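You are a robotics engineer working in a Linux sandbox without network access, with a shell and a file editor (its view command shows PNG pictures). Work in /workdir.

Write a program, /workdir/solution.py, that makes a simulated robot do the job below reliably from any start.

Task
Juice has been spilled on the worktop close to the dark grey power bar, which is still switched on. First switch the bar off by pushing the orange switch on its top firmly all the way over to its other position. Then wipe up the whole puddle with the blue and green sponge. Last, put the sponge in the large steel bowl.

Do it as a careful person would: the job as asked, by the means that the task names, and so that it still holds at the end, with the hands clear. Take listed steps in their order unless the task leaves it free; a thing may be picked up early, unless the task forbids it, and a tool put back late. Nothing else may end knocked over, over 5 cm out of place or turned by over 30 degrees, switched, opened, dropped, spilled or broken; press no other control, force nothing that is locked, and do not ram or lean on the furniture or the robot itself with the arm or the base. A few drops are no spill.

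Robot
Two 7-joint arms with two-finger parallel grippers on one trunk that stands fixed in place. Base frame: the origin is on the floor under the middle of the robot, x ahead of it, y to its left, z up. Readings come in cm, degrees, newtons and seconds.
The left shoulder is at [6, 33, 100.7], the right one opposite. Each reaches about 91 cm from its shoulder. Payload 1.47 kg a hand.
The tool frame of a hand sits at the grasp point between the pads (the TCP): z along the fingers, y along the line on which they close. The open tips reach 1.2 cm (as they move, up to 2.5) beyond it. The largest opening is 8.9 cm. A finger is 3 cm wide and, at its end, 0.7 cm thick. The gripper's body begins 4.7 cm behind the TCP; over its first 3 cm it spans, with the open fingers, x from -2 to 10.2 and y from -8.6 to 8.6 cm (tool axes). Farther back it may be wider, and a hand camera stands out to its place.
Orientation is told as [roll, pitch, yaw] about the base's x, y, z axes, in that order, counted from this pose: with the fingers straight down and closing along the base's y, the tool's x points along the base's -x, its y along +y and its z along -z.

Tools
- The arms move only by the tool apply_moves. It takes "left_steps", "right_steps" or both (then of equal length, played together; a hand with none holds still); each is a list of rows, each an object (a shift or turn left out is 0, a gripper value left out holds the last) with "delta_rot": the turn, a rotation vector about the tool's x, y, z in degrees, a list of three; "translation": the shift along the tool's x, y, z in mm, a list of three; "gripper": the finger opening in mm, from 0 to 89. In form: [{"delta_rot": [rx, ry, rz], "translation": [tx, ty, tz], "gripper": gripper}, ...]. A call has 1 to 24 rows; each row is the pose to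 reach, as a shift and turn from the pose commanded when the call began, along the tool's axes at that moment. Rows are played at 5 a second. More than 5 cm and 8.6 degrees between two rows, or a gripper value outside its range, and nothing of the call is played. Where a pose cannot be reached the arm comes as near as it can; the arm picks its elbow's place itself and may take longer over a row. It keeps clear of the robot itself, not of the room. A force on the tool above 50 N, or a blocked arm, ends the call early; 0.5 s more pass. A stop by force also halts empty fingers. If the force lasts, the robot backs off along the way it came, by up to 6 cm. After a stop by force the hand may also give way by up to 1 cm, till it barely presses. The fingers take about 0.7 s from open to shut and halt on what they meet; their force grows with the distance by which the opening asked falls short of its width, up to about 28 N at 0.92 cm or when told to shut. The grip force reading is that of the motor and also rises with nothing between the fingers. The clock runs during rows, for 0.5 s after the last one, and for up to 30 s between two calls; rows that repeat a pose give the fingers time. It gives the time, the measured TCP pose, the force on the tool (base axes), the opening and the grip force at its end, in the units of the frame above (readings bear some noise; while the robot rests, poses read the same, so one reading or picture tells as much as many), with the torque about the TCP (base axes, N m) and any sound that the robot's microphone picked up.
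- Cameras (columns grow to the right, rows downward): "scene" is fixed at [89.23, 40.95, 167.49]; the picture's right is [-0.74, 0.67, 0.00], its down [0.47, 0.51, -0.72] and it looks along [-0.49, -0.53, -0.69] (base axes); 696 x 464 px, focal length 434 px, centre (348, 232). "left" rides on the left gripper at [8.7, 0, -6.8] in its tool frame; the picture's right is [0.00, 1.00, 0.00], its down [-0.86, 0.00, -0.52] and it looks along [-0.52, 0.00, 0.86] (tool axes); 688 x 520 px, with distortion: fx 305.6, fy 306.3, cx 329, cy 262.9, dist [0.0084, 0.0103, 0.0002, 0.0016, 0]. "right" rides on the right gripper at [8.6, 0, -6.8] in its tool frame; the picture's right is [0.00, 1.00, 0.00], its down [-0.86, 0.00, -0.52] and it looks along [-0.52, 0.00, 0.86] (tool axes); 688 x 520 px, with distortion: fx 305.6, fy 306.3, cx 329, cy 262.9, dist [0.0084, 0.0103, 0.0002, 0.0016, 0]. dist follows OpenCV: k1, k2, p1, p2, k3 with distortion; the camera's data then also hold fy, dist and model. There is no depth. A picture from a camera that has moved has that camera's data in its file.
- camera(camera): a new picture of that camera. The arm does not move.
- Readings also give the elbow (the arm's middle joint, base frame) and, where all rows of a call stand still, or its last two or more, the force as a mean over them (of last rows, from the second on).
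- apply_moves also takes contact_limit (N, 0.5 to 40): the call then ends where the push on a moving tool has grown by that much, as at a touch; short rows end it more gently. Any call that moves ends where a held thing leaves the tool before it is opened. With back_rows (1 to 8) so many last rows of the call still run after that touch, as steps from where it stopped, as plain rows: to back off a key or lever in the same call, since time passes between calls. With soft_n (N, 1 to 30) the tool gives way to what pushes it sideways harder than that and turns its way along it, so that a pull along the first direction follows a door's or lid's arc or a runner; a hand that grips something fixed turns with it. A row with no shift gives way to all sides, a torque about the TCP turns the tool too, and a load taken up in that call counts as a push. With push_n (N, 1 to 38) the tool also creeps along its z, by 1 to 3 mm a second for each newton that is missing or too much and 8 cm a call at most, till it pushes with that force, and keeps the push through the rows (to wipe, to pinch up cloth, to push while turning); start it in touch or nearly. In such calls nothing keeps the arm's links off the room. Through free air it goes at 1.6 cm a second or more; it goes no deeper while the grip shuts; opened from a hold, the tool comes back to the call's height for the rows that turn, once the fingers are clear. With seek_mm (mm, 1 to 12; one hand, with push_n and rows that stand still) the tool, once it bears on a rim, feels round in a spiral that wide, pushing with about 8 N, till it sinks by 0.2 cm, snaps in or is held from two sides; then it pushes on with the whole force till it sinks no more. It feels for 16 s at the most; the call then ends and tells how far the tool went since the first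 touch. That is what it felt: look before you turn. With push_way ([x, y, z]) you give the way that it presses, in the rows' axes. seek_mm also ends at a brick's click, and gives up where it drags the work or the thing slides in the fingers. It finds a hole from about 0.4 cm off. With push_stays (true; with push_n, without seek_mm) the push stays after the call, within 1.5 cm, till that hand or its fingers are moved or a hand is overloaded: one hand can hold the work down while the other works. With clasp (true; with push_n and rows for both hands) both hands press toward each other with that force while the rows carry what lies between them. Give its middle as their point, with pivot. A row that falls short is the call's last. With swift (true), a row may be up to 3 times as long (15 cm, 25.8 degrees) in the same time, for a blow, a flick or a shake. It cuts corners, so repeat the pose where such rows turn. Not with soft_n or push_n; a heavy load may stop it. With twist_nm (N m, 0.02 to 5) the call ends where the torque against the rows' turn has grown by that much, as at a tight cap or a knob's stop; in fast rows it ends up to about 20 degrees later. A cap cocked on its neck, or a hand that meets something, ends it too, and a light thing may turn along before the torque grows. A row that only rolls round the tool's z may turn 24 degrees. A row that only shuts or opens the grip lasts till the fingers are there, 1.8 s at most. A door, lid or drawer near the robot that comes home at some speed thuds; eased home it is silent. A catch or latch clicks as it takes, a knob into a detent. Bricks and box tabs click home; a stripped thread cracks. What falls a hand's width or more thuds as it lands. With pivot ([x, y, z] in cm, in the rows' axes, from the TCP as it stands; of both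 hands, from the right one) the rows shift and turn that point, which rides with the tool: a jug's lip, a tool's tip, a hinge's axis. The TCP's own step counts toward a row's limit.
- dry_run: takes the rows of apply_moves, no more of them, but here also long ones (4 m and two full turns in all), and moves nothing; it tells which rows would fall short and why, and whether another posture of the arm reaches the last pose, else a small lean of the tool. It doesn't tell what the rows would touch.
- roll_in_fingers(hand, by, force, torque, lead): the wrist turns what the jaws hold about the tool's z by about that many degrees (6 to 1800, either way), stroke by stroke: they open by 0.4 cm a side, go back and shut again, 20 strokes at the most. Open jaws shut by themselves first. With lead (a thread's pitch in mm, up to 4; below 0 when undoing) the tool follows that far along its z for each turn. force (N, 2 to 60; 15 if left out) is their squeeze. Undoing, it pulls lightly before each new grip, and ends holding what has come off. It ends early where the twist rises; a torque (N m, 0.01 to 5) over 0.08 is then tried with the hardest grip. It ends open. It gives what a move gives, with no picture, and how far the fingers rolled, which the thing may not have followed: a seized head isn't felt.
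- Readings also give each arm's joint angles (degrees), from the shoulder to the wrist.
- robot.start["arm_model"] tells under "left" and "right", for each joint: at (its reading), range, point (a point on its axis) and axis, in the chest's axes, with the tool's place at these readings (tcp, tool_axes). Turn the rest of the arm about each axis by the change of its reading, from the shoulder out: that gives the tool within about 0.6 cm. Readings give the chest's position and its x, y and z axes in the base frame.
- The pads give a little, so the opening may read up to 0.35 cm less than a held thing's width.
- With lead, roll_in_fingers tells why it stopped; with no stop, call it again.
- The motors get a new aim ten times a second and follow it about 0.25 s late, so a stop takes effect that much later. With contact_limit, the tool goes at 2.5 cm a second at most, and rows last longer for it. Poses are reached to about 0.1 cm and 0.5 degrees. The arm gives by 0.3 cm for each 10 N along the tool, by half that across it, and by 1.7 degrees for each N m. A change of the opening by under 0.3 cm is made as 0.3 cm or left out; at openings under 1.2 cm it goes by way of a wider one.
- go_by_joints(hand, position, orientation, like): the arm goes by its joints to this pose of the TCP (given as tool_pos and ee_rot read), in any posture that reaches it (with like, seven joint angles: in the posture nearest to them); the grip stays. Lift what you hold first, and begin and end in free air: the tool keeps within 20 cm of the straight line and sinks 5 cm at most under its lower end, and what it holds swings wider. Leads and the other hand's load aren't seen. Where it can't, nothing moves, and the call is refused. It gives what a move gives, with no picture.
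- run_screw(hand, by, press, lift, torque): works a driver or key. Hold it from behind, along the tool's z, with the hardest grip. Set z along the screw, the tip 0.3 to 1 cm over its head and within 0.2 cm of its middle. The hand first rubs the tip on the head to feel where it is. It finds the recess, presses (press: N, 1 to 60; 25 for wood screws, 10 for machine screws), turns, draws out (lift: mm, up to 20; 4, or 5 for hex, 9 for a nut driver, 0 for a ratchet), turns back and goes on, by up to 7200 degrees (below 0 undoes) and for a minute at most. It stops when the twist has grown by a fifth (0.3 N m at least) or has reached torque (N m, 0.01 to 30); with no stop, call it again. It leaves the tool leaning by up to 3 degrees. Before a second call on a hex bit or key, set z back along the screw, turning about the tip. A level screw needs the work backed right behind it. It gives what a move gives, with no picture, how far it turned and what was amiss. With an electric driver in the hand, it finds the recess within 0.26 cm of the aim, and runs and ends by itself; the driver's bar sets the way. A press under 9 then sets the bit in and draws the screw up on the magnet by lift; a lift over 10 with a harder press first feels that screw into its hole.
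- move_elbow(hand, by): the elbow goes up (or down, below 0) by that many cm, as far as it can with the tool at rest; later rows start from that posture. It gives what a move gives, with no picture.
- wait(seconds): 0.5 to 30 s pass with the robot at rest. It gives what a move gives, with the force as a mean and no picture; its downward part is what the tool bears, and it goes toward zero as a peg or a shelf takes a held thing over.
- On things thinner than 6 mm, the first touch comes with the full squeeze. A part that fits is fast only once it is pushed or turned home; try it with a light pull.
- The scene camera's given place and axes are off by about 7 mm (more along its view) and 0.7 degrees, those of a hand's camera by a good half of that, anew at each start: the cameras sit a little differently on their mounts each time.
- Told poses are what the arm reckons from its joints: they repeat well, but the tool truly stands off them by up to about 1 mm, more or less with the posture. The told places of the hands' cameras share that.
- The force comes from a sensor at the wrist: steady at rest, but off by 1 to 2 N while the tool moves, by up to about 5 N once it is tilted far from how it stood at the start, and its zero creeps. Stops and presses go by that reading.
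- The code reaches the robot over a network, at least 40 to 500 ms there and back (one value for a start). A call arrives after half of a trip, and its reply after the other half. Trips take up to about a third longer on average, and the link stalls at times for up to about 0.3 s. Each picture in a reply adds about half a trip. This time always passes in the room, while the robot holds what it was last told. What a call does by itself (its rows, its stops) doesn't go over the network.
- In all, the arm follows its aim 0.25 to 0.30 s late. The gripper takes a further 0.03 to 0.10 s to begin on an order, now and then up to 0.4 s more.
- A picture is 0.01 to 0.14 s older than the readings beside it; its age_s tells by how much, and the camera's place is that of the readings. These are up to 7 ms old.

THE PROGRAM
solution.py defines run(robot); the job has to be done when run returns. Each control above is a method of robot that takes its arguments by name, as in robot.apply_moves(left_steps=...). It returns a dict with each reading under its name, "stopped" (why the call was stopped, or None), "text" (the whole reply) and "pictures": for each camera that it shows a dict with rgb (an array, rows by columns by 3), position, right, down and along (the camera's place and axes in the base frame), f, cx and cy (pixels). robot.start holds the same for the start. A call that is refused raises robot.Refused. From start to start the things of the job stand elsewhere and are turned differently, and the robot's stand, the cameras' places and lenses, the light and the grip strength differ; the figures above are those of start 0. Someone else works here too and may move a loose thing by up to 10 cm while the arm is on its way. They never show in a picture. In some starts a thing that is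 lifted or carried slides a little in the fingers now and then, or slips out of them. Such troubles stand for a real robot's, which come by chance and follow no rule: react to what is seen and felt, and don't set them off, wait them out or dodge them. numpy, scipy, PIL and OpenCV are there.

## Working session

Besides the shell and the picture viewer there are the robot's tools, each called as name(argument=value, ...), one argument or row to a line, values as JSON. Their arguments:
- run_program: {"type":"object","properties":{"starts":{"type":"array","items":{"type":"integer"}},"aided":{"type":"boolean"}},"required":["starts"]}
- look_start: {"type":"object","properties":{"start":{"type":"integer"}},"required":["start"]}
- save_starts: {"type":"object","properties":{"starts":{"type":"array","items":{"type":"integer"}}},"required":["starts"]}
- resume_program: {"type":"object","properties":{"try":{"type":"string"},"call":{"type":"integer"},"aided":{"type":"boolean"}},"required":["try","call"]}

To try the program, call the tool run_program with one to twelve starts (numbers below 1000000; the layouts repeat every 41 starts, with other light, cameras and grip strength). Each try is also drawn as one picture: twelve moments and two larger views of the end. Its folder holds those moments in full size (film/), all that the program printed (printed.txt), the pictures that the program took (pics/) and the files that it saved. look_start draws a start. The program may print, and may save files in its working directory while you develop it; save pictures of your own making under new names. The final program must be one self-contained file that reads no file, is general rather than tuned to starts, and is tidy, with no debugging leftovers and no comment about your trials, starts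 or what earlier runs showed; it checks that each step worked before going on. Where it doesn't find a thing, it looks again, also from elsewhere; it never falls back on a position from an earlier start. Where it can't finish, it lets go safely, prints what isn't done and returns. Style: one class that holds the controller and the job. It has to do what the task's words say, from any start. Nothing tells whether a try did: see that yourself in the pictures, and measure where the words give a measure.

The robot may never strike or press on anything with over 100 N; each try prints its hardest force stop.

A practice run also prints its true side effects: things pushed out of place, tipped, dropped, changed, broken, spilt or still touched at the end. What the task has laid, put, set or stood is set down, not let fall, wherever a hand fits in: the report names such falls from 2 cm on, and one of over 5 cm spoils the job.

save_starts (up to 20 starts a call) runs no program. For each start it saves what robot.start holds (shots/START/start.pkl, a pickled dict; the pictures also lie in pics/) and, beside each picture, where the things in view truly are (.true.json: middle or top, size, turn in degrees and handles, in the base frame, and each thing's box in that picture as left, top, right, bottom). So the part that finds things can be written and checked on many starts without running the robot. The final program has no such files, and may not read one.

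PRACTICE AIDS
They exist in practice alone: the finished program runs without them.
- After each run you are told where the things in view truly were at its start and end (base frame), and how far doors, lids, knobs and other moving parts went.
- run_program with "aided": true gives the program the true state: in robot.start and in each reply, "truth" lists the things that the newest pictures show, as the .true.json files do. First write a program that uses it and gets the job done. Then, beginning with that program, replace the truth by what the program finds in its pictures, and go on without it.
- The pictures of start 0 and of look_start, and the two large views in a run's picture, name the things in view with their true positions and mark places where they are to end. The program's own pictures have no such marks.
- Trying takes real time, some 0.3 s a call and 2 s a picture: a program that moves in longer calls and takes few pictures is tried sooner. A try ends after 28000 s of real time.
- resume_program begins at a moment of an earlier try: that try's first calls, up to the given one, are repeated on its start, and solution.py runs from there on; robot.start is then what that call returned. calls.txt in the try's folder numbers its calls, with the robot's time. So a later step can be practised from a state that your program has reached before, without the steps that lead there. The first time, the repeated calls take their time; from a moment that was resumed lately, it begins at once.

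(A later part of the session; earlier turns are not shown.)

```bash
cd /workdir && wc -l main.py && sed -n 1,330p main.py
```

```text
857 main.py
"""Switch the power bar off, wipe up the juice, and lay the sponge in the steel bowl.

The left hand works the switch and the right hand the sponge. Units are cm, degrees and newtons,
in the base frame. A hand's pose is [x, y, z, heading, lean]: heading is the direction in which
the hand's camera stands out, and lean tips the fingers from straight down toward that side.
"""
import heapq
import itertools
from types import SimpleNamespace

import cv2
import numpy as np
from scipy.spatial.transform import Rotation

# The robot
FINGERS_DOWN = np.diag([-1.0, 1.0, -1.0])
WRIST_BEHIND, WRIST_ASIDE = 24.7, 7.6       # the wrist joint, from the TCP
MAX_STRETCH = 62.5                          # shoulder to wrist, with the elbow still bent
MAX_TWIST = 150.0                           # heading, from the line out of the shoulder

# The things
TOP = 90.0                                  # height of the worktop
BAR_LENGTH, BAR_WIDTH, BAR_HEIGHT = 17.3, 5.6, 3.4
SWITCH_TOP, SWITCH_THROW = TOP + 4.4, 1.0
BAR_PARTS = (((0.0, 17.3), (-2.8, 2.8), 3.4),       # along, across, height: housing,
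             ((-1.8, 19.1), (-2.1, 2.1), 0.3),      # mounting tabs,
             ((1.6, 4.0), (-0.9, 0.9), 4.4),        # switch,
             ((2.0, 4.0), (-7.3, -2.8), 2.5),       # mains cord,
             ((7.4, 15.8), (2.8, 6.0), 1.7))        # plugs
SPONGE_RESTS = ((9.5, 6.5, 3.2), (9.5, 3.2, 6.5), (6.5, 3.2, 9.5))      # length, width, height
BOWL_HEIGHTS = (0.5, 1.5, 3.0, 5.0, 7.5, 10.0, 12.5)
BOWL_RADII = (5.2, 6.8, 8.4, 9.9, 11.1, 11.9, 12.7)
RIM = TOP + BOWL_HEIGHTS[-1]

# The work
SWITCH_OFF, WIPE_UP, PUT_AWAY = "switch the bar off", "wipe up the puddle", "put the sponge in the bowl"
TRAVEL = RIM + 6.0                          # an empty hand's TCP passes over everything here
LOOK_HEIGHT, LOOK_LEAN = 28.0, 20.0
LEANS = (8.0, 12.0, 16.0, 20.0, 24.0)
SLIDE_OPENING = 2.0
SWITCH_FORCE = 10.0
WIPE_FORCE = 5.0
PULL_FORCE = 44.0


class SpillJob:
    """The controller of both arms, what they see, and the job."""

    def __init__(self, robot):
        self.robot = robot
        self.state = robot.start
        self.shoulder, self.lens, self.aim, self.pose = {}, {}, {}, {}
        for hand in ("left", "right"):
            joint = robot.start["arm_model"][hand]["point"][0]
            self.shoulder[hand] = np.add(robot.start["chest position"], joint)
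            place, axes = self.measured(hand)
            self.lens[hand] = axes.T @ (robot.start["pictures"][hand]["position"] - place)
            self.take_measured_pose(hand)
        self.bar = self.bowl = self.puddle = self.sponge = self.grasp = None
        self.scene_error = np.zeros(2)
        self.to_do = [SWITCH_OFF, WIPE_UP, PUT_AWAY]

    # ------------------------------------------------------------------ geometry

    @staticmethod
    def unit(angle):
        return np.array([np.cos(np.radians(angle)), np.sin(np.radians(angle))])

    @staticmethod
    def wrap(angle, period=360.0):
        return (angle + period / 2) % period - period / 2

    @staticmethod
    def apart(one, other):
        """The level distance between two places or poses."""
        return np.linalg.norm(one[:2] - other[:2])

    @staticmethod
    def axes_of(pose):
        turn = Rotation.from_euler("yz", [-pose[4], pose[3]], degrees=True).as_matrix()
        return turn @ np.diag([1.0, -1.0, -1.0])

    @staticmethod
    def raised(pose, by):
        return pose + np.array([0, 0, by, 0, 0])

    @staticmethod
    def shifted(pose, by):
        return pose + np.r_[by, 0, 0, 0]

    @staticmethod
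    def at_height(pose, z):
        return np.r_[pose[:2], z, pose[3:]]

    @staticmethod
    def fill(*ranges, spacing=1.7):
        """Points that fill a box, its corners included."""
        ticks = [np.linspace(a, b, int(np.ceil((b - a) / spacing)) + 1) for a, b in ranges]
        return np.stack(np.meshgrid(*ticks), -1).reshape(-1, len(ranges))

    def lay(self, points, origin, angle):
        """Points given along and across a thing, in the base frame."""
        out = np.array(points, float)
        out[..., :2] = origin + out[..., :1] * self.unit(angle) + out[..., 1:2] * self.unit(angle + 90)
        return out

    @staticmethod
    def between(start, end, step, turn):
        """Evenly spaced poses after start, up to end."""
        change = end - start
        count = max(1, np.linalg.norm(change[:3]) / step, np.linalg.norm(change[3:]) / turn)
        return list(np.linspace(start, end, int(np.ceil(count)) + 1)[1:])

    def bearing(self, hand, place):
        dx, dy = place[:2] - self.shoulder[hand][:2]
        return np.degrees(np.arctan2(dy, dx))

    def facing(self, hand, place, heading):
        """The same heading, counted so that the wrist turns to it within its range."""
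        bearing = self.bearing(hand, place)
        return bearing + self.wrap(heading - bearing)

    def reaches(self, hand, pose):
        fingers = self.axes_of(pose)[:, 2]
        arm = pose[:3] - WRIST_BEHIND * fingers - self.shoulder[hand]
        stretch = np.hypot(arm @ fingers, np.linalg.norm(np.cross(arm, fingers)) - WRIST_ASIDE)
        return stretch < MAX_STRETCH and abs(pose[3] - self.bearing(hand, pose)) < MAX_TWIST

    def pulled_in(self, hand, pose):
        """The pose, drawn toward the shoulder until the arm reaches it."""
        for _ in range(40):
            if self.reaches(hand, pose):
                break
            pose = self.shifted(pose, -self.unit(self.bearing(hand, pose)))
        return pose

    @staticmethod
    def tip_reach(opening):
        """How far the fingertips stand beyond the TCP."""
        return np.sqrt(5.5 ** 2 - (opening / 2 - 0.9) ** 2) - 3.02

    def tip_drop(self, opening, lean):
        """How far the fingertips' lowest corner lies below the TCP."""
        return self.unit(abs(lean)) @ (self.tip_reach(opening), 1.5)

    def hand_shape(self, opening):
        """Points of a hand, in its tool frame."""
        pad, tip = opening / 2, self.tip_reach(opening)
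        knuckle = np.interp(opening, (0, 4.5, 8.9), (5.4, 7.5, 8.7))
        back = np.interp(opening, (0, 4.5, 8.9), (-4.4, -5.0, -6.6))
        lens_x, _, lens_z = self.lens["right"]
        boxes = (((-1.5, 1.5), (pad, pad + 0.7), (tip - 2, tip)),
                 ((-1.6, 1.6), (pad, pad + 1.4), (tip - 5.5, tip - 2)),
                 ((-1.8, 1.8), (pad, (pad + 2 + knuckle) / 2), (back, (tip - 4.6 + back) / 2)),
                 ((-1.8, 1.8), (pad, knuckle), (back - 1.5, back)),
                 ((-3.9, 3.9), (0, 5.7), (-16, -4.7)),
                 ((-6.4, -3.9), (0, 2.3), (-12.2, -8.4)),
                 ((lens_x - 1.7, lens_x + 2), (0, 2.2), (lens_z - 3.2, lens_z + 0.2)),
                 ((-4.5, 4.5), (0, 4.5), (-22, -16)))
        half = np.vstack([self.fill(*box) for box in boxes])
        return np.vstack([half, half * (1, -1, 1)])

    def clearance(self, points):
        """The least distance of the points from the bar and from the bowl's wall."""
        least = 5.0
        low = points[points[:, 2] < SWITCH_TOP + least]
        if len(low):
            local = np.c_[self.lay(low[:, :2] - self.bar.end, 0, -self.bar.angle), low[:, 2] - TOP]
            for along, across, height in BAR_PARTS:
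                outside = np.maximum((along[0], across[0], -9) - local, local - (along[1], across[1], height))
                least = min(least, np.linalg.norm(np.maximum(outside, 0), axis=1).min())
        radius = np.linalg.norm(points[:, :2] - self.bowl, axis=1)
        near = (radius < BOWL_RADII[-1] + least) & (points[:, 2] < RIM + least)
        if near.any():
            heights = np.linspace(BOWL_HEIGHTS[0], BOWL_HEIGHTS[-1], 20)
            wall = np.interp(heights, BOWL_HEIGHTS, BOWL_RADII)
            gaps = np.hypot(radius[near, None] - wall, points[near, 2:] - TOP - heights)
            least = min(least, gaps.min() - 0.3)
        return least

    def room(self, shape, *poses):
        """The least clearance of a shape that rides with the tool along straight legs."""
        steps = [poses[0]]
        for pose in poses[1:]:
            steps += self.between(steps[-1], pose, 2.0, 10.0)
        return min(self.clearance(pose[:3] + shape @ self.axes_of(pose).T) for pose in steps)

    # ------------------------------------------------------------------ controller

    def measured(self, hand):
        turn = Rotation.from_euler("xyz", self.state[hand + "_ee_rot"], degrees=True)
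        return np.array(self.state[hand + "_tool_pos"], float), turn.as_matrix() @ FINGERS_DOWN

    def take_measured_pose(self, hand):
        place, axes = self.aim[hand] = self.measured(hand)
        heading = self.facing(hand, place, np.degrees(np.arctan2(axes[1, 0], axes[0, 0])))
        self.pose[hand] = np.r_[place, heading, np.degrees(np.arcsin(axes[2, 0]))]

    def play(self, hand, poses, opening=None, **options):
        """Runs one call's rows; True if the hand went through all of them."""
        place, axes = self.aim[hand]
        rows = []
        for pose in poses:
            turn = Rotation.from_matrix(axes.T @ self.axes_of(pose)).as_rotvec(degrees=True)
            rows.append({"translation": (10 * axes.T @ (pose[:3] - place)).tolist(), "delta_rot": turn.tolist()})
            if opening is not None:
                rows[-1]["gripper"] = 10 * opening
        self.state = self.robot.apply_moves(**{hand + "_steps": rows}, **options)
        if self.state["stopped"] or "out of reach" in self.state["text"]:
            self.take_measured_pose(hand)
            return False
        self.pose[hand] = poses[-1].copy()
        self.aim[hand] = poses[-1][:3].copy(), self.axes_of(poses[-1])
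        return True

    def go(self, hand, *targets, step=3.5, turn=7.5, **options):
        """Moves through the targets along straight legs; True if the hand got there."""
        poses = [self.pose[hand]]
        for target in targets:
            poses += self.between(poses[-1], target, step, turn)
        return all(self.play(hand, poses[i:i + 20], **options) for i in range(1, len(poses), 20))

    def set_opening(self, hand, opening):
        self.play(hand, [self.pose[hand]] * 4, opening=opening)

    def force(self, hand):
        self.state = self.robot.wait(seconds=0.5)
        return np.array(self.state[hand + "_ft_force"])

    def lower_to_touch(self, hand, lowest, limit):
        """Goes down until something bears the hand; True at a touch above the lowest height."""
        free = self.force(hand)[2]
        for _ in range(4):
            start = self.pose[hand]
            if self.go(hand, self.at_height(start, lowest), step=0.3, contact_limit=limit):
                return False
            if start[2] - self.pose[hand][2] < 0.2 or self.force(hand)[2] - free > 0.15 * limit:
                break
        return True

    def travel(self, hand, target, opening=None):
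        """Takes an empty hand to a pose, over everything on the worktop."""
        here = self.pose[hand]
        if here[2] < TRAVEL - 0.5:
            self.go(hand, self.raised(here, min(3.5, TRAVEL - here[2])), step=1.2)
            self.go(hand, self.pulled_in(hand, self.at_height(here, TRAVEL)), step=2.5)
        above = [self.pulled_in(hand, self.at_height(target, TRAVEL))] if target[2] < TRAVEL - 0.5 else []
        return self.go(hand, *above, target, opening=opening)

    def park(self, hand):
        side = 1 if hand == "left" else -1
        place = self.shoulder[hand] + (38, 6 * side, 16)
        self.travel(hand, np.r_[place, self.bearing(hand, place), 10.0])

    # ------------------------------------------------------------------ cameras

    def view(self, camera):
        """A new picture as brightness and two colour ratios, with the worktop as white."""
        picture = self.robot.camera(camera=camera)["pictures"][camera]
        rgb = cv2.GaussianBlur(picture["rgb"].astype(np.float32), (0, 0), 0.7) + 4
        total = rgb.sum(-1)
        rgb /= np.median(rgb[total >= np.percentile(total, 70)], axis=0)
        matrix = np.array([[picture["f"], 0, picture["cx"]],
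                           [0, picture.get("fy", picture["f"]), picture["cy"]], [0, 0, 1.0]])
        view = SimpleNamespace(
            place=np.array(picture["position"]), matrix=matrix,
            axes=np.array([picture["right"], picture["down"], picture["along"]]),
            distortion=np.array(picture.get("dist", np.zeros(5)), float), light=rgb.max(-1),
            red=np.log(rgb[..., 0] / rgb[..., 1]), blue=np.log(rgb[..., 2] / rgb[..., 1]))
        view.hidden = self.behind_hand(view, camera)
        return view

    def behind_hand(self, view, camera):
        """The pixels that a camera's own dark fingers cover, or the right hand in the scene."""
        hand = "right" if camera == "scene" else camera
        place, axes = self.measured(hand)
        shape = self.hand_shape(self.state[hand + "_width"])
        pixels = self.pixels(view, place + shape @ axes.T).astype(np.int32)
        mask = np.zeros(view.light.shape, np.uint8)
        if camera == "scene":
            return cv2.fillConvexPoly(mask, cv2.convexHull(pixels), 1) > 0
        for pixel in pixels[np.abs(shape[:, 0]) < 2]:
            cv2.circle(mask, pixel.tolist(), 45, 1, -1)
        return (mask > 0) & (view.light < 0.3)

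    def look_down(self, hand, place, height=LOOK_HEIGHT, swing=0.0):
        """Brings an empty hand's camera over a place, fingers shut, and takes a picture."""
        pose = np.r_[place[:2], TOP + height, self.bearing(hand, place) + swing, LOOK_LEAN]
        pose[:3] -= self.axes_of(pose) @ self.lens[hand]
        self.travel(hand, self.pulled_in(hand, pose), opening=0)
        return self.view(hand)

    def sightings(self, hand, find, guess):
        """Places where a thing may be: a guess, then by each camera, then from all over the worktop."""
        if guess is not None:
            yield guess
        side = 1 if hand == "left" else -1
        places = self.shoulder[hand][:2] + np.array([(45, -22), (58, -20), (48, 0), (40, -40)]) * (1, side)
        for view in itertools.chain(map(self.view, ("scene", "left", "right")),
                                    (self.look_down(hand, place, 40.0) for place in places)):
            found = find(view)
            if found:
                yield found.place

    def locate(self, hand, name, find, guess=None, height=LOOK_HEIGHT):
        """Finds a thing, and returns what the hand's camera makes of it from straight above."""
        for place in self.sightings(hand, find, guess):
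            for swing in (0.0, -30.0, 30.0):
                found = find(self.look_down(hand, place, height, swing))
                if found and self.apart(found.place, place) < 5:
                    return found
                place = found.place if found else place
        raise RuntimeError(name + " was not found")

    @staticmethod
    def pixels(view, points):
        local = (points - view.place) @ view.axes.T
        x, y = np.moveaxis(local[..., :2] / np.maximum(local[..., 2:], 1e-3), -1, 0)
        k1, k2, p1, p2, k3 = view.distortion
        square = np.minimum(x * x + y * y, 4.0)
        gain = 1 + square * (k1 + square * (k2 + square * k3))
        bent = np.stack([x * gain + 2 * p1 * x * y + p2 * (square + 2 * x * x),
                         y * gain + 2 * p2 * x * y + p1 * (square + 2 * y * y)], -1)
        return np.clip(bent * np.diag(view.matrix)[:2] + view.matrix[:2, 2], -999, 9999).astype(np.float32)

    def sample(self, view, image, points):
        """The image's values where the points show in it; nan outside the picture."""
        where = self.pixels(view, points).reshape(len(points), -1, 2)
        values = cv2.remap(image.astype(np.float32), where, None, cv2.INTER_LINEAR, borderValue=np.nan)
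        return values.reshape(points.shape[:-1])
```

```bash
cd /workdir && sed -n 330,660p main.py
```

```text
        return values.reshape(points.shape[:-1])

    @staticmethod
    def on_level(view, pixels, z):
        """Where the pixels' rays meet the level z."""
        flat = cv2.undistortPoints(pixels.reshape(-1, 1, 2).astype(float), view.matrix, view.distortion)
        rays = np.c_[flat.reshape(-1, 2), np.ones(len(flat))] @ view.axes
        reach = (z - view.place[2]) / np.minimum(rays[:, 2:], -0.05)
        return (view.place + rays * reach)[:, :2].astype(np.float32)

    @staticmethod
    def outlines(mask, least_pixels):
        found, _ = cv2.findContours(mask.astype(np.uint8), cv2.RETR_EXTERNAL, cv2.CHAIN_APPROX_NONE)
        return [outline for outline in found if cv2.contourArea(outline) >= least_pixels]

    @staticmethod
    def rectangle(points):
        """Middle, direction of the long side, length and width of the least rectangle round points."""
        middle, (a, b), angle = cv2.minAreaRect(np.asarray(points, np.float32))
        return np.array(middle), angle if a >= b else angle + 90, max(a, b), min(a, b)

    # ------------------------------------------------------------------ finding things

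    def find_bar(self, view):
        """The dark bar that bears a small orange knob: the knob's place, the bar's direction and end."""
        pale = np.clip((view.light - 0.5) / 0.25, 0, 1)
        pale[self.sponge_colours(view)[1]] = 0.75
        pale[view.hidden] = 0.5

        def light(points, origin, angle, z=TOP + BAR_HEIGHT):
            points = np.c_[self.lay(points, origin, angle), np.full(len(points), z)]
            return np.nan_to_num(self.sample(view, pale, points), nan=0.5)

        def contrast(knob, angle, band):
            flanks = np.array(list(itertools.product(np.arange(-1, BAR_LENGTH - 4, 0.5), (-1, 1))))
            outer, inner = (flanks * (1, BAR_WIDTH / 2 + d) for d in (band, -band))
            beside = np.maximum(light(outer, knob, angle), light(outer, knob, angle, TOP))
            return beside.mean() - light(inner, knob, angle).mean()

        best = None
        orange = (view.red > 0.33) & (view.blue < -0.3) & (view.light > 0.6)
        for outline in self.outlines(orange, 4):
            knob, _, length, _ = self.rectangle(self.on_level(view, outline, SWITCH_TOP))
            if not 0.9 < length < 3.2 or np.median(light(self.fill((-2, 2), (-2, 2), spacing=0.5), knob, 0)) > 0.55:
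                continue
            angle = max(np.arange(0, 360, 4.0), key=lambda a: contrast(knob, a, 1.4))
            score = contrast(knob, angle, 1.4)
            if score > (best.score if best else 0.45):
                best = SimpleNamespace(place=knob, angle=angle, score=score)
        if best:
            best.angle = max(best.angle + np.arange(-10, 10.1, 0.5), key=lambda a: contrast(best.place, a, 0.25))
            offsets = np.arange(1.3, 4.6, 0.05)
            profile = np.array([light(self.fill((-d, -d), (-1.6, 1.6), spacing=0.4), best.place, best.angle).mean()
                                for d in offsets])
            best.end = best.place - offsets[4:-4][np.argmax(profile[8:] - profile[:-8])] * self.unit(best.angle)
        return best

    def juice_patches(self, view, tint, least_area):
        """Outlines, on the worktop, of what has the colour of juice."""
        wet = (view.red - view.blue > tint) & (view.red > 0.2 * tint) & (view.red < 0.36) & (view.light > 0.5)
        wet = cv2.morphologyEx(wet.astype(np.uint8), cv2.MORPH_OPEN, np.ones((3, 3), np.uint8))
        patches = [self.on_level(view, outline, TOP) for outline in self.outlines(wet, 6)]
        return [patch for patch in patches if cv2.contourArea(patch) > least_area]

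    def find_puddle(self, view):
        """The largest patch of juice near the bar."""
        patches = [patch for patch in self.juice_patches(view, 0.3, 8.0)
                   if np.linalg.norm(patch - self.bar.place, axis=1).max() < 40
                   and np.nanmean(self.sample(view, view.light, np.c_[patch, np.full(len(patch), TOP)])) > 0.7]
        if not patches:
            return None
        outline = max(patches, key=cv2.contourArea)
        return SimpleNamespace(place=self.rectangle(outline)[0], outline=outline)

    def juice_left(self, view):
        """Outlines of any juice on or near the puddle's place."""
        hull = cv2.convexHull(self.puddle.outline)
        return [patch for patch in self.juice_patches(view, 0.2, 0.15)
                if cv2.pointPolygonTest(hull, patch.mean(0).tolist(), True) > -4]

    @staticmethod
    def sponge_colours(view):
        """The pixels of the sponge's green, and those of its green or blue."""
        seen = view.light > 0.1
        green = seen & (view.red < -0.45) & (view.blue < -0.3)
        blue = seen & (view.red < -0.4) & (view.blue > 0.3)
        return green, cv2.morphologyEx((green | blue).astype(np.uint8), cv2.MORPH_CLOSE, np.ones((5, 5), np.uint8)) > 0

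    def find_sponge(self, view):
        """The sponge's place, direction and resting shape; misfit tells how well its outline agrees."""
        green, either = self.sponge_colours(view)
        best = None
        for mask, shapes in ((green, SPONGE_RESTS[:1]), (either, SPONGE_RESTS)):
            for outline, shape in itertools.product(self.outlines(mask, 100), shapes):
                points = self.on_level(view, outline, TOP + shape[2])
                place, angle, length, width = self.rectangle(points)
                misfit = abs(length - shape[0]) + abs(width - shape[1]) + 0.5 * (mask is either)
                misfit += 10 * max(0, 0.85 - cv2.contourArea(points) / max(length * width, 1e-3))
                if misfit < (best.misfit if best else 7):
                    best = SimpleNamespace(place=place, angle=angle, shape=shape, misfit=misfit, view=view)
        return best

    def find_bowl(self, view):
        """The middle of the circle that has the rim's size at the rim's height."""
        cell = 0.25
        x, y = np.meshgrid(np.arange(15, 100, cell), np.arange(-85, 35, cell), indexing="ij")
        covered = cv2.dilate((view.hidden | self.sponge_colours(view)[1]).astype(np.uint8), np.ones((7, 7), np.uint8))
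        light = np.where(covered, np.nan, np.minimum(view.light, 1.2))
        level = self.sample(view, light, np.stack([x, y, np.full_like(x, RIM)], -1))
        slope_x, slope_y = np.gradient(cv2.GaussianBlur(level, (0, 0), 0.8))
        slope = np.nan_to_num(slope_x) + 1j * np.nan_to_num(slope_y)
        edges = slope ** 2 / (np.abs(slope) ** 2 + 0.04 ** 2)
        ticks = cell * np.arange(-56, 57)
        offsets = ticks[:, None] + 1j * ticks
        ring = np.exp(-0.5 * ((np.abs(offsets) - BOWL_RADII[-1]) / 0.3) ** 2)

        def round_ring(image, weight):
            return cv2.filter2D(image.astype(np.float32), -1, ring * weight / ring.sum(), borderType=cv2.BORDER_CONSTANT)

        support = sum(round_ring(part(edges), part(np.exp(2j * np.angle(offsets)))) for part in (np.real, np.imag))
        score = support / np.maximum(round_ring(np.isfinite(slope_x + slope_y), 1.0), 0.45)
        peak = np.unravel_index(score.argmax(), score.shape)
        return SimpleNamespace(place=np.array([x[peak], y[peak]]), score=score[peak]) if score[peak] > 0.42 else None

    def locate_sponge(self, guess=None):
        self.sponge = self.locate("right", "the sponge", self.find_sponge, guess)

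    def locate_bowl(self):
        """Sees the bowl from above, and learns how far the scene camera is off there."""
        in_scene = self.find_bowl(self.view("scene"))
        self.bowl = self.locate("right", "the bowl", self.find_bowl, in_scene.place if in_scene else self.bowl, 42.0).place
        if in_scene and self.apart(in_scene.place, self.bowl) < 3.5:
            self.scene_error = in_scene.place - self.bowl

    def follow_bowl(self):
        """Checks the bowl's place by the scene camera; True if it has been moved."""
        found = self.find_bowl(self.view("scene"))
        moved = bool(found) and self.apart(found.place - self.scene_error, self.bowl) > 2.0
        if moved:
            self.bowl = found.place - self.scene_error
        return moved

    # ------------------------------------------------------------------ the switch

    def push_switch(self, gap):
        """Feels the bar's top with shut fingers, then slides the knob on; True if it met its stop."""
        knob, along = self.bar.place, self.unit(self.bar.angle)
        bearing = self.bearing("left", knob)
        heading = bearing + self.wrap(self.bar.angle + 90 - bearing, 180)

        def tips_at(distance, z, lean):
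            back = (self.tip_reach(0) * self.unit(lean)[1] - 0.04 * lean) * self.unit(heading)
            return np.r_[knob + distance * along - back, z + self.tip_drop(0, lean), heading, lean]

        top = TOP + BAR_HEIGHT
        lean = next((a for a in (0.0, 5.0, 10.0, 15.0) if self.reaches("left", tips_at(4.5, top + 3, a))), 20.0)
        self.travel("left", tips_at(4.5, top + 1.5, lean), opening=0)
        if not self.lower_to_touch("left", tips_at(4.5, top - 1.0, lean)[2], 3.0):
            return False
        top = self.pose["left"][2] - self.tip_drop(0, lean)
        self.go("left", tips_at(4.5, top + 2.2, lean), tips_at(-2.5, top + 2.2, lean), step=2.0)
        self.go("left", tips_at(-2.5, top + gap, lean), step=0.4, contact_limit=5.0)
        free = self.force("left")
        self.go("left", tips_at(1.5, top + gap, lean), step=0.2, contact_limit=0.7 * SWITCH_FORCE)
        for _ in range(4):
            pressing = (free - self.force("left"))[:2] @ along
            if pressing > 0.8 * SWITCH_FORCE:
                break
            self.go("left", self.shifted(self.pose["left"], 0.06 * (SWITCH_FORCE - pressing) * along), step=0.15)
        self.go("left", self.shifted(self.pose["left"], -1.3 * along), step=0.12)
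        return pressing > 0.5 * SWITCH_FORCE

    def switch_off(self):
        """Pushes the knob until it has met its stop and is seen in its other position."""
        first = self.bar = self.locate("left", "the power bar's switch", self.find_bar)
        for gap in (0.25, 0.15, 0.3):
            at_stop = self.push_switch(gap)
            self.bar = self.locate("left", "the power bar's switch", self.find_bar, self.bar.place)
            if at_stop and (self.bar.place - first.place) @ self.unit(first.angle) > 0.7 * SWITCH_THROW:
                self.to_do.remove(SWITCH_OFF)
                return
        raise RuntimeError("the switch did not go over")

    # ------------------------------------------------------------------ taking the sponge

    def is_in_bowl(self, sponge):
        return self.apart(sponge.place, self.bowl) < BOWL_RADII[2]

    def floor_under(self, sponge):
        return TOP + BOWL_HEIGHTS[0] * self.is_in_bowl(sponge)

    def sponge_body(self, sponge):
        (length, width, height), floor = sponge.shape, self.floor_under(sponge)
        points = self.fill((-length / 2, length / 2), (-width / 2, width / 2), (floor, floor + height))
        return self.lay(points, sponge.place, sponge.angle)

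    def grasp_leans(self):
        """The leans of a grasp with which the arm reaches all that is still to be wiped."""
        places = self.wipe_path(self.puddle.outline) if WIPE_UP in self.to_do else []
        return [lean for lean in LEANS[:-1]
                if all(self.reaches("right", np.r_[place, TOP + 7.5, self.wipe_heading(), lean]) for place in places)
                ] + [LEANS[-1]]

    def plan_grasp(self, sponge, leans, margin):
        """The best grasp across the sponge that keeps the margin from the bar and the bowl."""
        _, width, height = sponge.shape
        opening, squeeze = width + 2.35, 0.68 * width
        hand, plans = self.hand_shape(opening), []
        for lean, flip in itertools.product(leans, (0, 180)):
            heading = self.facing("right", sponge.place, sponge.angle + flip)
            ahead = 1.3 * self.unit(lean)[1]
            z = self.floor_under(sponge) + height - 2.5 + self.tip_drop(squeeze, lean)
            pose = np.r_[sponge.place - ahead * self.unit(heading), z, heading, lean]
            if self.reaches("right", self.raised(pose, 7)) and self.room(hand, pose) >= margin:
                room = self.room(hand, pose, self.raised(pose, 10))
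                merit = min(room, 2.5) - abs(heading - self.bearing("right", pose)) / 120 - lean / 60
                if room >= margin:
                    plans.append(SimpleNamespace(pose=pose, opening=opening, squeeze=squeeze, ahead=ahead,
                                                 room=room, merit=merit))
        return max(plans, key=lambda plan: plan.merit, default=None)

    def pressing_poses(self):
        """Clear poses with the fingertips on the sponge's top, the most upright and central first."""
        sponge, hand = self.sponge, self.hand_shape(SLIDE_OPENING)
        length, width, height = sponge.shape
        spots = np.array([(0, 0), (1, 0), (-1, 0), (0, 1), (0, -1)]) * (length / 2 - 2, width / 2 - 1.5)
        for spot, lean, swing in itertools.product(self.lay(spots, sponge.place, sponge.angle),
                                                   (0.0, 10.0, 20.0, 30.0, 40.0), (0, 45, -45, 90, -90)):
            heading = self.bearing("right", spot) + swing
            back = self.tip_reach(SLIDE_OPENING) * self.unit(lean)[1] * self.unit(heading)
            pose = np.r_[spot - back, self.floor_under(sponge) + height + self.tip_drop(SLIDE_OPENING, lean),
                         heading, lean]
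            if self.reaches("right", self.raised(pose, 7)) and self.room(hand, pose, self.raised(pose, 10)) > 1.0:
                yield pose

    def plan_slide(self, leans, margin):
        """Poses that draw the sponge the shortest way to bare worktop where it can be grasped."""
        sponge, view, hand = self.sponge, self.sponge.view, self.hand_shape(SLIDE_OPENING)
        bare = np.where(view.hidden, 0.6, (view.light > 0.42) & (view.blue < 0.12) | self.sponge_colours(view)[1])
        cramped = min(self.clearance(self.sponge_body(sponge)), 0.8) - 0.1
        steps = list(itertools.product((-2, 0, 2), (-2, 0, 2), (-15, 0, 15)))
        for start in itertools.islice(self.pressing_poses(), 4):
            queue, visited = [(0.0, (0, 0, 0), [])], set()
            while queue:
                cost, node, path = heapq.heappop(queue)
                if node in visited or cost > 24:
                    continue
                visited.add(node)
                stage = SimpleNamespace(place=sponge.place + node[:2], angle=sponge.angle + node[2], shape=sponge.shape)
                pose = np.r_[self.lay(start[:2] - sponge.place, stage.place, node[2]), start[2:] + (0, node[2], 0)]
                body = self.sponge_body(stage)
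                if self.clearance(body) < cramped or not self.reaches("right", pose) or self.room(hand, pose) < 1.0:
                    continue
                path = path + [tuple(pose)]
                on_bare = np.nan_to_num(self.sample(view, bare, body[body[:, 2] == body[0, 2]])).mean() > 0.8
                if (cost > 0 and (on_bare or self.is_in_bowl(stage)) and self.plan_grasp(stage, leans, margin)
                        and self.room(hand, pose, self.raised(pose, 10)) > 1.0):
                for step in steps:
                    length = np.hypot(*step[:2]) + abs(step[2]) / 10
                    heapq.heappush(queue, (cost + length, tuple(np.add(node, step)), path))
        return None

    def see_sponge_again(self):
        """The sponge as the hand's camera sees it now; None unless it lies about where it did."""
        seen = self.find_sponge(self.view("right"))
        stayed = (seen and self.apart(seen.place, self.sponge.place) < 1.6 + seen.misfit / 2
                  and abs(self.wrap(seen.angle - self.sponge.angle, 180)) < 10 + 5 * seen.misfit)
        return seen if stayed else None

    def hover(self, pose, opening):
        """Comes over a pose at the sponge; True if neither it nor the bowl was moved meanwhile."""
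        self.travel("right", self.pulled_in("right", self.at_height(pose, TRAVEL)), opening=opening)
        return (not self.follow_bowl() and self.see_sponge_again() is not None
                and self.go("right", self.raised(pose, 7), self.raised(pose, 4.5), step=1.5))

    def slide_sponge(self, path):
        """Presses lightly on the sponge's top and draws it along."""
        if self.hover(path[0], SLIDE_OPENING) and self.lower_to_touch("right", path[0][2] - 1.0, 3.0):
            z = self.pose["right"][2] - 0.4
            self.go("right", *[self.at_height(pose, z) for pose in path], step=0.6, turn=3.0, contact_limit=15.0)

    def grip_sponge(self, plan):
        """Takes the sponge by the planned grasp and lifts it a little; True if it is held then."""
        seen = self.hover(plan.pose, plan.opening) and self.see_sponge_again()
        if not seen:
            return False
        shift = seen.place - self.sponge.place
        if seen.misfit < 1.2 and np.linalg.norm(shift) < plan.room - 0.3:
            plan.pose, self.sponge = self.shifted(plan.pose, shift), seen
        if not self.go("right", self.raised(plan.pose, 3.2), plan.pose, step=0.5, contact_limit=5.0):
            return False
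        if not self.see_sponge_again():
            return False
        empty = self.state["right_gripper_force"]
        self.set_opening("right", plan.squeeze)
        plan.force = self.state["right_gripper_force"]
        if plan.force > empty + 2.0:
            body = (self.sponge_body(self.sponge) - plan.pose[:3]) @ self.axes_of(plan.pose)
            plan.shape = np.vstack([self.hand_shape(plan.squeeze), body])
            plan.height = plan.pose[2] - self.floor_under(self.sponge) + TOP
            self.grasp = plan
            if self.lift_out() and self.is_held():
                return True
        self.let_go(plan.opening)
        return False

    def lift_out(self):
        """Draws the held sponge off whatever it lies against, then lifts it; False if it does not follow."""
        pose, shape = self.grasp.pose, self.grasp.shape
        if self.room(shape, pose) < 1.0 and not self.is_in_bowl(self.sponge):
            away = max(map(self.unit, range(0, 360, 15)),
                       key=lambda way: sum(self.room(shape, self.shifted(pose, d * way)) for d in (1.5, 3.0, 7.0)))
            pose = self.shifted(self.raised(pose, 0.4), 2.5 * away)
            if not self.go("right", pose, step=0.4, contact_limit=6.0):
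                self.pull_free(away)
                return False
        return self.go("right", self.raised(pose, 2.5), step=0.5, contact_limit=15.0)

    def pull_free(self, away):
        """Grips a wedged sponge hard and draws on it, level and with a limited force, until it gives."""
        start, drawn, strongest = self.grasp.pose, 0.0, 0.0
        self.go("right", start, step=0.4)
        self.set_opening("right", 0.45 * self.grasp.squeeze)
        for _ in range(40):
            pull = -self.force("right")[:2] @ away
            strongest = max(strongest, pull)
            drawn += np.clip(0.1 * (PULL_FORCE - pull), 0, 1.5)
            if pull < 0.4 * strongest - 3 or (drawn > 4 and strongest < 8) or drawn > 10:
                break
            if not self.go("right", self.shifted(start, drawn * away), step=0.3):
```

```bash
cd /workdir && sed -n 660,1000p main.py; cat dev/trace.py; cat dev/pics.py
```

```text
            if not self.go("right", self.shifted(start, drawn * away), step=0.3):
                break
        self.go("right", self.shifted(self.pose["right"], -0.15 * max(pull - 4, 0) * away), step=0.5)

    def pick_up(self):
        """Takes the sponge; slides it first where the fingers have no room, or after a failed try."""
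        self.locate_bowl()
        leans, guess, margin = self.grasp_leans(), None, 1.0
        for _ in range(10):
            self.locate_sponge(guess)
            guess = self.sponge.place
            plan = self.plan_grasp(self.sponge, leans, margin)
            path = None if plan else self.plan_slide(leans, margin + 0.8)
            if path is not None:
                self.slide_sponge(path)
                guess = self.pose["right"][:2]
                continue
            plan = plan or self.plan_grasp(self.sponge, leans, 0.2)
            if plan is None:
                raise RuntimeError("there is no room to take the sponge")
            if self.grip_sponge(plan):
                return
            margin += 0.5
        raise RuntimeError("the sponge could not be taken")

    # ------------------------------------------------------------------ holding the sponge

    def is_held(self):
        """True while the fingers still bear on the sponge; once it has slipped out, they open."""
        if self.grasp and self.state["right_gripper_force"] < 0.15 * self.grasp.force:
            self.let_go(self.grasp.opening - 0.9)
        return self.grasp is not None

    def let_go(self, opening):
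        self.grasp = None
        self.set_opening("right", opening)

    def carry(self, target):
        """Takes the held sponge to a pose, no higher than needed; False if it slipped out."""
        for _ in range(3):
            here = self.pose["right"]
            for lift in (2.5, 6.0, 10.0, 15.0):
                z = max(self.grasp.height + lift, target[2])
                legs = [self.pulled_in("right", self.at_height(pose, z)) for pose in (here, target)]
                if self.room(self.grasp.shape, *legs) > 1.5:
                    break
            self.go("right", *legs, target, step=2.5, turn=6.0)
            if not self.is_held() or np.linalg.norm((self.pose["right"] - target)[:3]) < 1.5:
                return self.is_held()
        raise RuntimeError("the arm could not carry the sponge on")

    def set_down(self, height):
        """Lowers the held sponge until it is borne, with the TCP near that height; False if it slipped out."""
        self.go("right", self.at_height(self.pose["right"], height + 2.0), step=0.6, contact_limit=6.0)
        if self.is_held():
            self.lower_to_touch("right", height - 0.5, 2.5)
        if not self.is_held():
            return False
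        self.let_go(self.grasp.opening - 0.9)
        return True

    # ------------------------------------------------------------------ wiping

    def survey_puddle(self):
        """Takes the puddle's outline from two sides, since glare may hide a part of it."""
        self.puddle = self.locate("left", "the puddle", self.find_puddle)
        other = self.find_puddle(self.look_down("left", self.puddle.place, swing=-40.0))
        if other and self.apart(other.place, self.puddle.place) < 5:
            self.puddle.outline = np.vstack([self.puddle.outline, other.outline])
        self.park("left")

    def wipe_heading(self):
        return self.bearing("right", self.puddle.place)

    def wipe_path(self, wet):
        """Places for the sponge's middle: strokes to and fro that overlap and overrun the wet points."""
        middle, angle, length, width = self.rectangle(wet)
        if self.unit(angle) @ self.unit(self.wipe_heading()) < 0:
            angle += 180
        side = max(width / 2 - 1.0, 0.6)
        lanes = np.linspace(-side, side, int(np.ceil(side / 1.1)) + 1)
        ends = (-length / 2 - 1.0, length / 2 + 0.5)
        return self.lay([(end, lane) for i, lane in enumerate(lanes) for end in ends[::1 if i % 2 == 0 else -1]],
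                        middle, angle)

    def wiping_pose(self, place):
        """The pose with the sponge on a place, drawn toward the puddle as far as reach and room demand."""
        heading = self.wipe_heading()
        for spot in np.linspace(place, self.puddle.place, 11):
            pose = np.r_[spot - self.grasp.ahead * self.unit(heading), self.grasp.height, heading, self.grasp.pose[4]]
            if self.reaches("right", pose) and self.room(self.grasp.shape, pose) > 0.8:
                break
        return pose

    def rub(self, wet):
        """Presses the sponge on the worktop and draws it over the wet points and back; False if it slipped out."""
        poses = [self.wiping_pose(place) for place in self.wipe_path(wet)]
        if not self.carry(self.raised(poses[0], 2.5)):
            return False
        free = self.force("right")[2]
        lowest = TOP + self.tip_drop(self.grasp.squeeze, poses[0][4]) - 0.1
        self.lower_to_touch("right", lowest, 3.0)
        for sweep in (poses[1:], poses[-2::-1]):
            for _ in range(3):
                missing = WIPE_FORCE - (self.force("right")[2] - free)
                if abs(missing) < 1.0 or not self.is_held():
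                    break
                z = max(self.pose["right"][2] - np.clip(0.15 * missing, -0.5, 0.5), lowest)
                self.go("right", self.at_height(self.pose["right"], z))
            z = self.pose["right"][2]
            if not self.is_held() or not self.go("right", *[self.at_height(pose, z) for pose in sweep], step=1.2):
                break
        self.go("right", self.raised(self.pose["right"], 3.0), step=1.0)
        return self.is_held()

    def wipe(self):
        """Wipes until no juice shows, three times at the most; False if the sponge slipped out."""
        wet, middle = self.puddle.outline, self.puddle.place
        for _ in range(3):
            self.follow_bowl()
            toward_bowl = (self.bowl - middle) / self.apart(self.bowl, middle)
            if not self.rub(wet) or not self.carry(self.raised(self.wiping_pose(middle + 16 * toward_bowl), 2.5)):
                return False
            left = self.juice_left(self.look_down("left", middle - 8 * toward_bowl))
            self.park("left")
            left += self.juice_left(self.view("scene"))
            if not left:
                self.to_do.remove(WIPE_UP)
                break
            wet = np.vstack(left)
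        return self.is_held()

    # ------------------------------------------------------------------ the bowl

    def bowl_pose(self):
        """The pose that holds the sponge on the bowl's floor with the hand clearest of its wall."""
        hand, lean = self.hand_shape(self.grasp.opening), self.grasp.pose[4]
        z = self.grasp.height + BOWL_HEIGHTS[0]
        poses = []
        for swing, shift in itertools.product((0, -30, 30), (0.0, -0.6, 0.6)):
            heading = self.bearing("right", self.bowl) + swing
            poses.append(np.r_[self.bowl + (shift - self.grasp.ahead) * self.unit(heading), z, heading, lean])
        return max(poses, key=lambda pose: (self.reaches("right", self.raised(pose, 15)),
                                            min(self.room(hand, pose), 1.6)))

    def stow(self):
        """Sets the held sponge down in the bowl, seen from above first; False if it slipped out."""
        self.follow_bowl()
        height = 15.0
        for _ in range(6):
            if not self.carry(self.pulled_in("right", self.raised(self.bowl_pose(), height))):
                return False
            expected, found = self.bowl, self.find_bowl(self.view("right"))
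            if found:
                self.bowl = found.place
                if self.apart(expected, self.bowl) < 2.5:
                    pose = self.bowl_pose()
                    return self.carry(self.raised(pose, 14)) and self.set_down(pose[2])
            elif not self.follow_bowl():
                height += 5.0
        raise RuntimeError("the bowl could not be seen from above")

    # ------------------------------------------------------------------ the job

    def work(self):
        self.switch_off()
        self.survey_puddle()
        for _ in range(8):
            self.pick_up()
            if WIPE_UP in self.to_do and not self.wipe():
                continue
            if self.stow():
                self.locate_sponge(self.bowl)
                if self.is_in_bowl(self.sponge):
                    self.to_do.remove(PUT_AWAY)
                    return
        raise RuntimeError("the sponge keeps slipping away")

    def withdraw(self):
        """Lays back a sponge that is still held, and takes both hands clear."""
        if self.is_held():
            place = self.grasp.pose
            if self.carry(self.raised(place, 2.5)):
                self.set_down(place[2])
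        for hand in ("left", "right"):
            self.park(hand)

    def run(self):
        for stage in (self.work, self.withdraw):
            try:
                stage()
            except (RuntimeError, self.robot.Refused) as trouble:
                print("Stopped:", trouble)
        print("Not done: " + "; ".join(self.to_do) if self.to_do else "The job is done.")


def run(robot):
    SpillJob(robot).run()


# ---- development tracing (not part of the final program)
def _fmt(v):
    if isinstance(v, SimpleNamespace):
        return '{' + ' '.join(f'{k}={_fmt(x)}' for k, x in vars(v).items() if k not in ('view',) and np.size(x) < 8) + '}' if not hasattr(v, 'light') else 'view'
    if isinstance(v, np.ndarray):
        return str(np.round(v.astype(float), 1).tolist()).replace(' ', '') if v.size < 8 else f'arr{v.shape}' + (_fmt(v[0]) + _fmt(v[-1]) if v.shape[-1] == 5 else '')
    if isinstance(v, (float, np.floating)):
        return f'{v:.2f}'
    if isinstance(v, (tuple, list)):
        return '(' + ','.join(_fmt(x) for x in v[:4]) + ')'
    return str(v)[:30]
_LOG = open('trace.txt', 'w', buffering=1)
def _wrap(name, quiet=False):
    f = getattr(SpillJob, name)
    def g(self, *a, **k):
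        if not quiet: print('#', name, *map(_fmt, a), file=_LOG)
        r = f(self, *a, **k)
        if name == 'play':
            h = a[0]; s = self.state
            extra = [l[:110].replace('the force on the tool changed by as much as was asked', 'TOUCH').split('; the commanded')[0] for l in s['text'].split('\n') if not l.startswith(('left_', 'right_', 'clock', 'chest')) and 'joints allow' not in l]
            kk = ' '.join(f'{x[0]}{_fmt(y)}' for x, y in k.items() if y is not None)
            print(f"  t{s['clock']} {h[0]} n{len(a[1])} {kk} to{_fmt(a[1][-1])} at{_fmt(np.array(s[h+'_tool_pos']))} F{_fmt(np.array(s[h+'_ft_force']))} w{s[h+'_width']}/{s[h+'_gripper_force']} E{s[h+'_elbow'][2]:.0f}", *extra, file=_LOG)
        elif name == 'view':
            print('  pic', a[0], end='', file=_LOG)
        elif name == 'plan_grasp' and not hasattr(a[0], 'view'): pass
        elif quiet or r is not None: print('  =', name, _fmt(r), file=_LOG)
        return r
    setattr(SpillJob, name, g)
for _n in 'play view force find_bar find_sponge find_bowl find_puddle juice_left plan_grasp plan_slide'.split(): _wrap(_n, True)
for _n in 'push_switch pick_up slide_sponge grip_sponge lift_out pull_free rub stow set_down survey_puddle withdraw'.split(): _wrap(_n)
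import sys,glob,json,re;sys.path.insert(0,'/workdir');sys.path.insert(0,'/workdir/dev')
from mont import *
def load(f):
    p=json.load(open(f[:-4]+'.json'));p={k:(np.array(v) if isinstance(v,list) else v) for k,v in p.items()}
    p['rgb']=cv2.imread(f)[...,::-1].copy();return p
def rundir(n):
    n=str(n)
    if '_' in n:
        a,b=n.split('_');return f'/workdir/runs/{int(a):03d}_start{b}'
    return glob.glob(f'/workdir/runs/{int(n):03d}_*')[0]
if __name__=='__main__':
    # run cols scale [calls]
    fs=[f for f in sorted(glob.glob(rundir(sys.argv[1])+'/pics/*.png')) if '/000_' not in f]
    if len(sys.argv)>4:
        a=sys.argv[4]
        if ':' in a: fs=fs[slice(*[int(x) if x else None for x in a.split(':')])]
        else: fs=[f for f in fs if int(f.split('/')[-1][:3]) in map(int,a.split(','))]
    mont([lab(load(f)['rgb'],f.split('/')[-1][:-4]) for f in fs],int(sys.argv[2]),'/workdir/view/a.png',float(sys.argv[3]))
```

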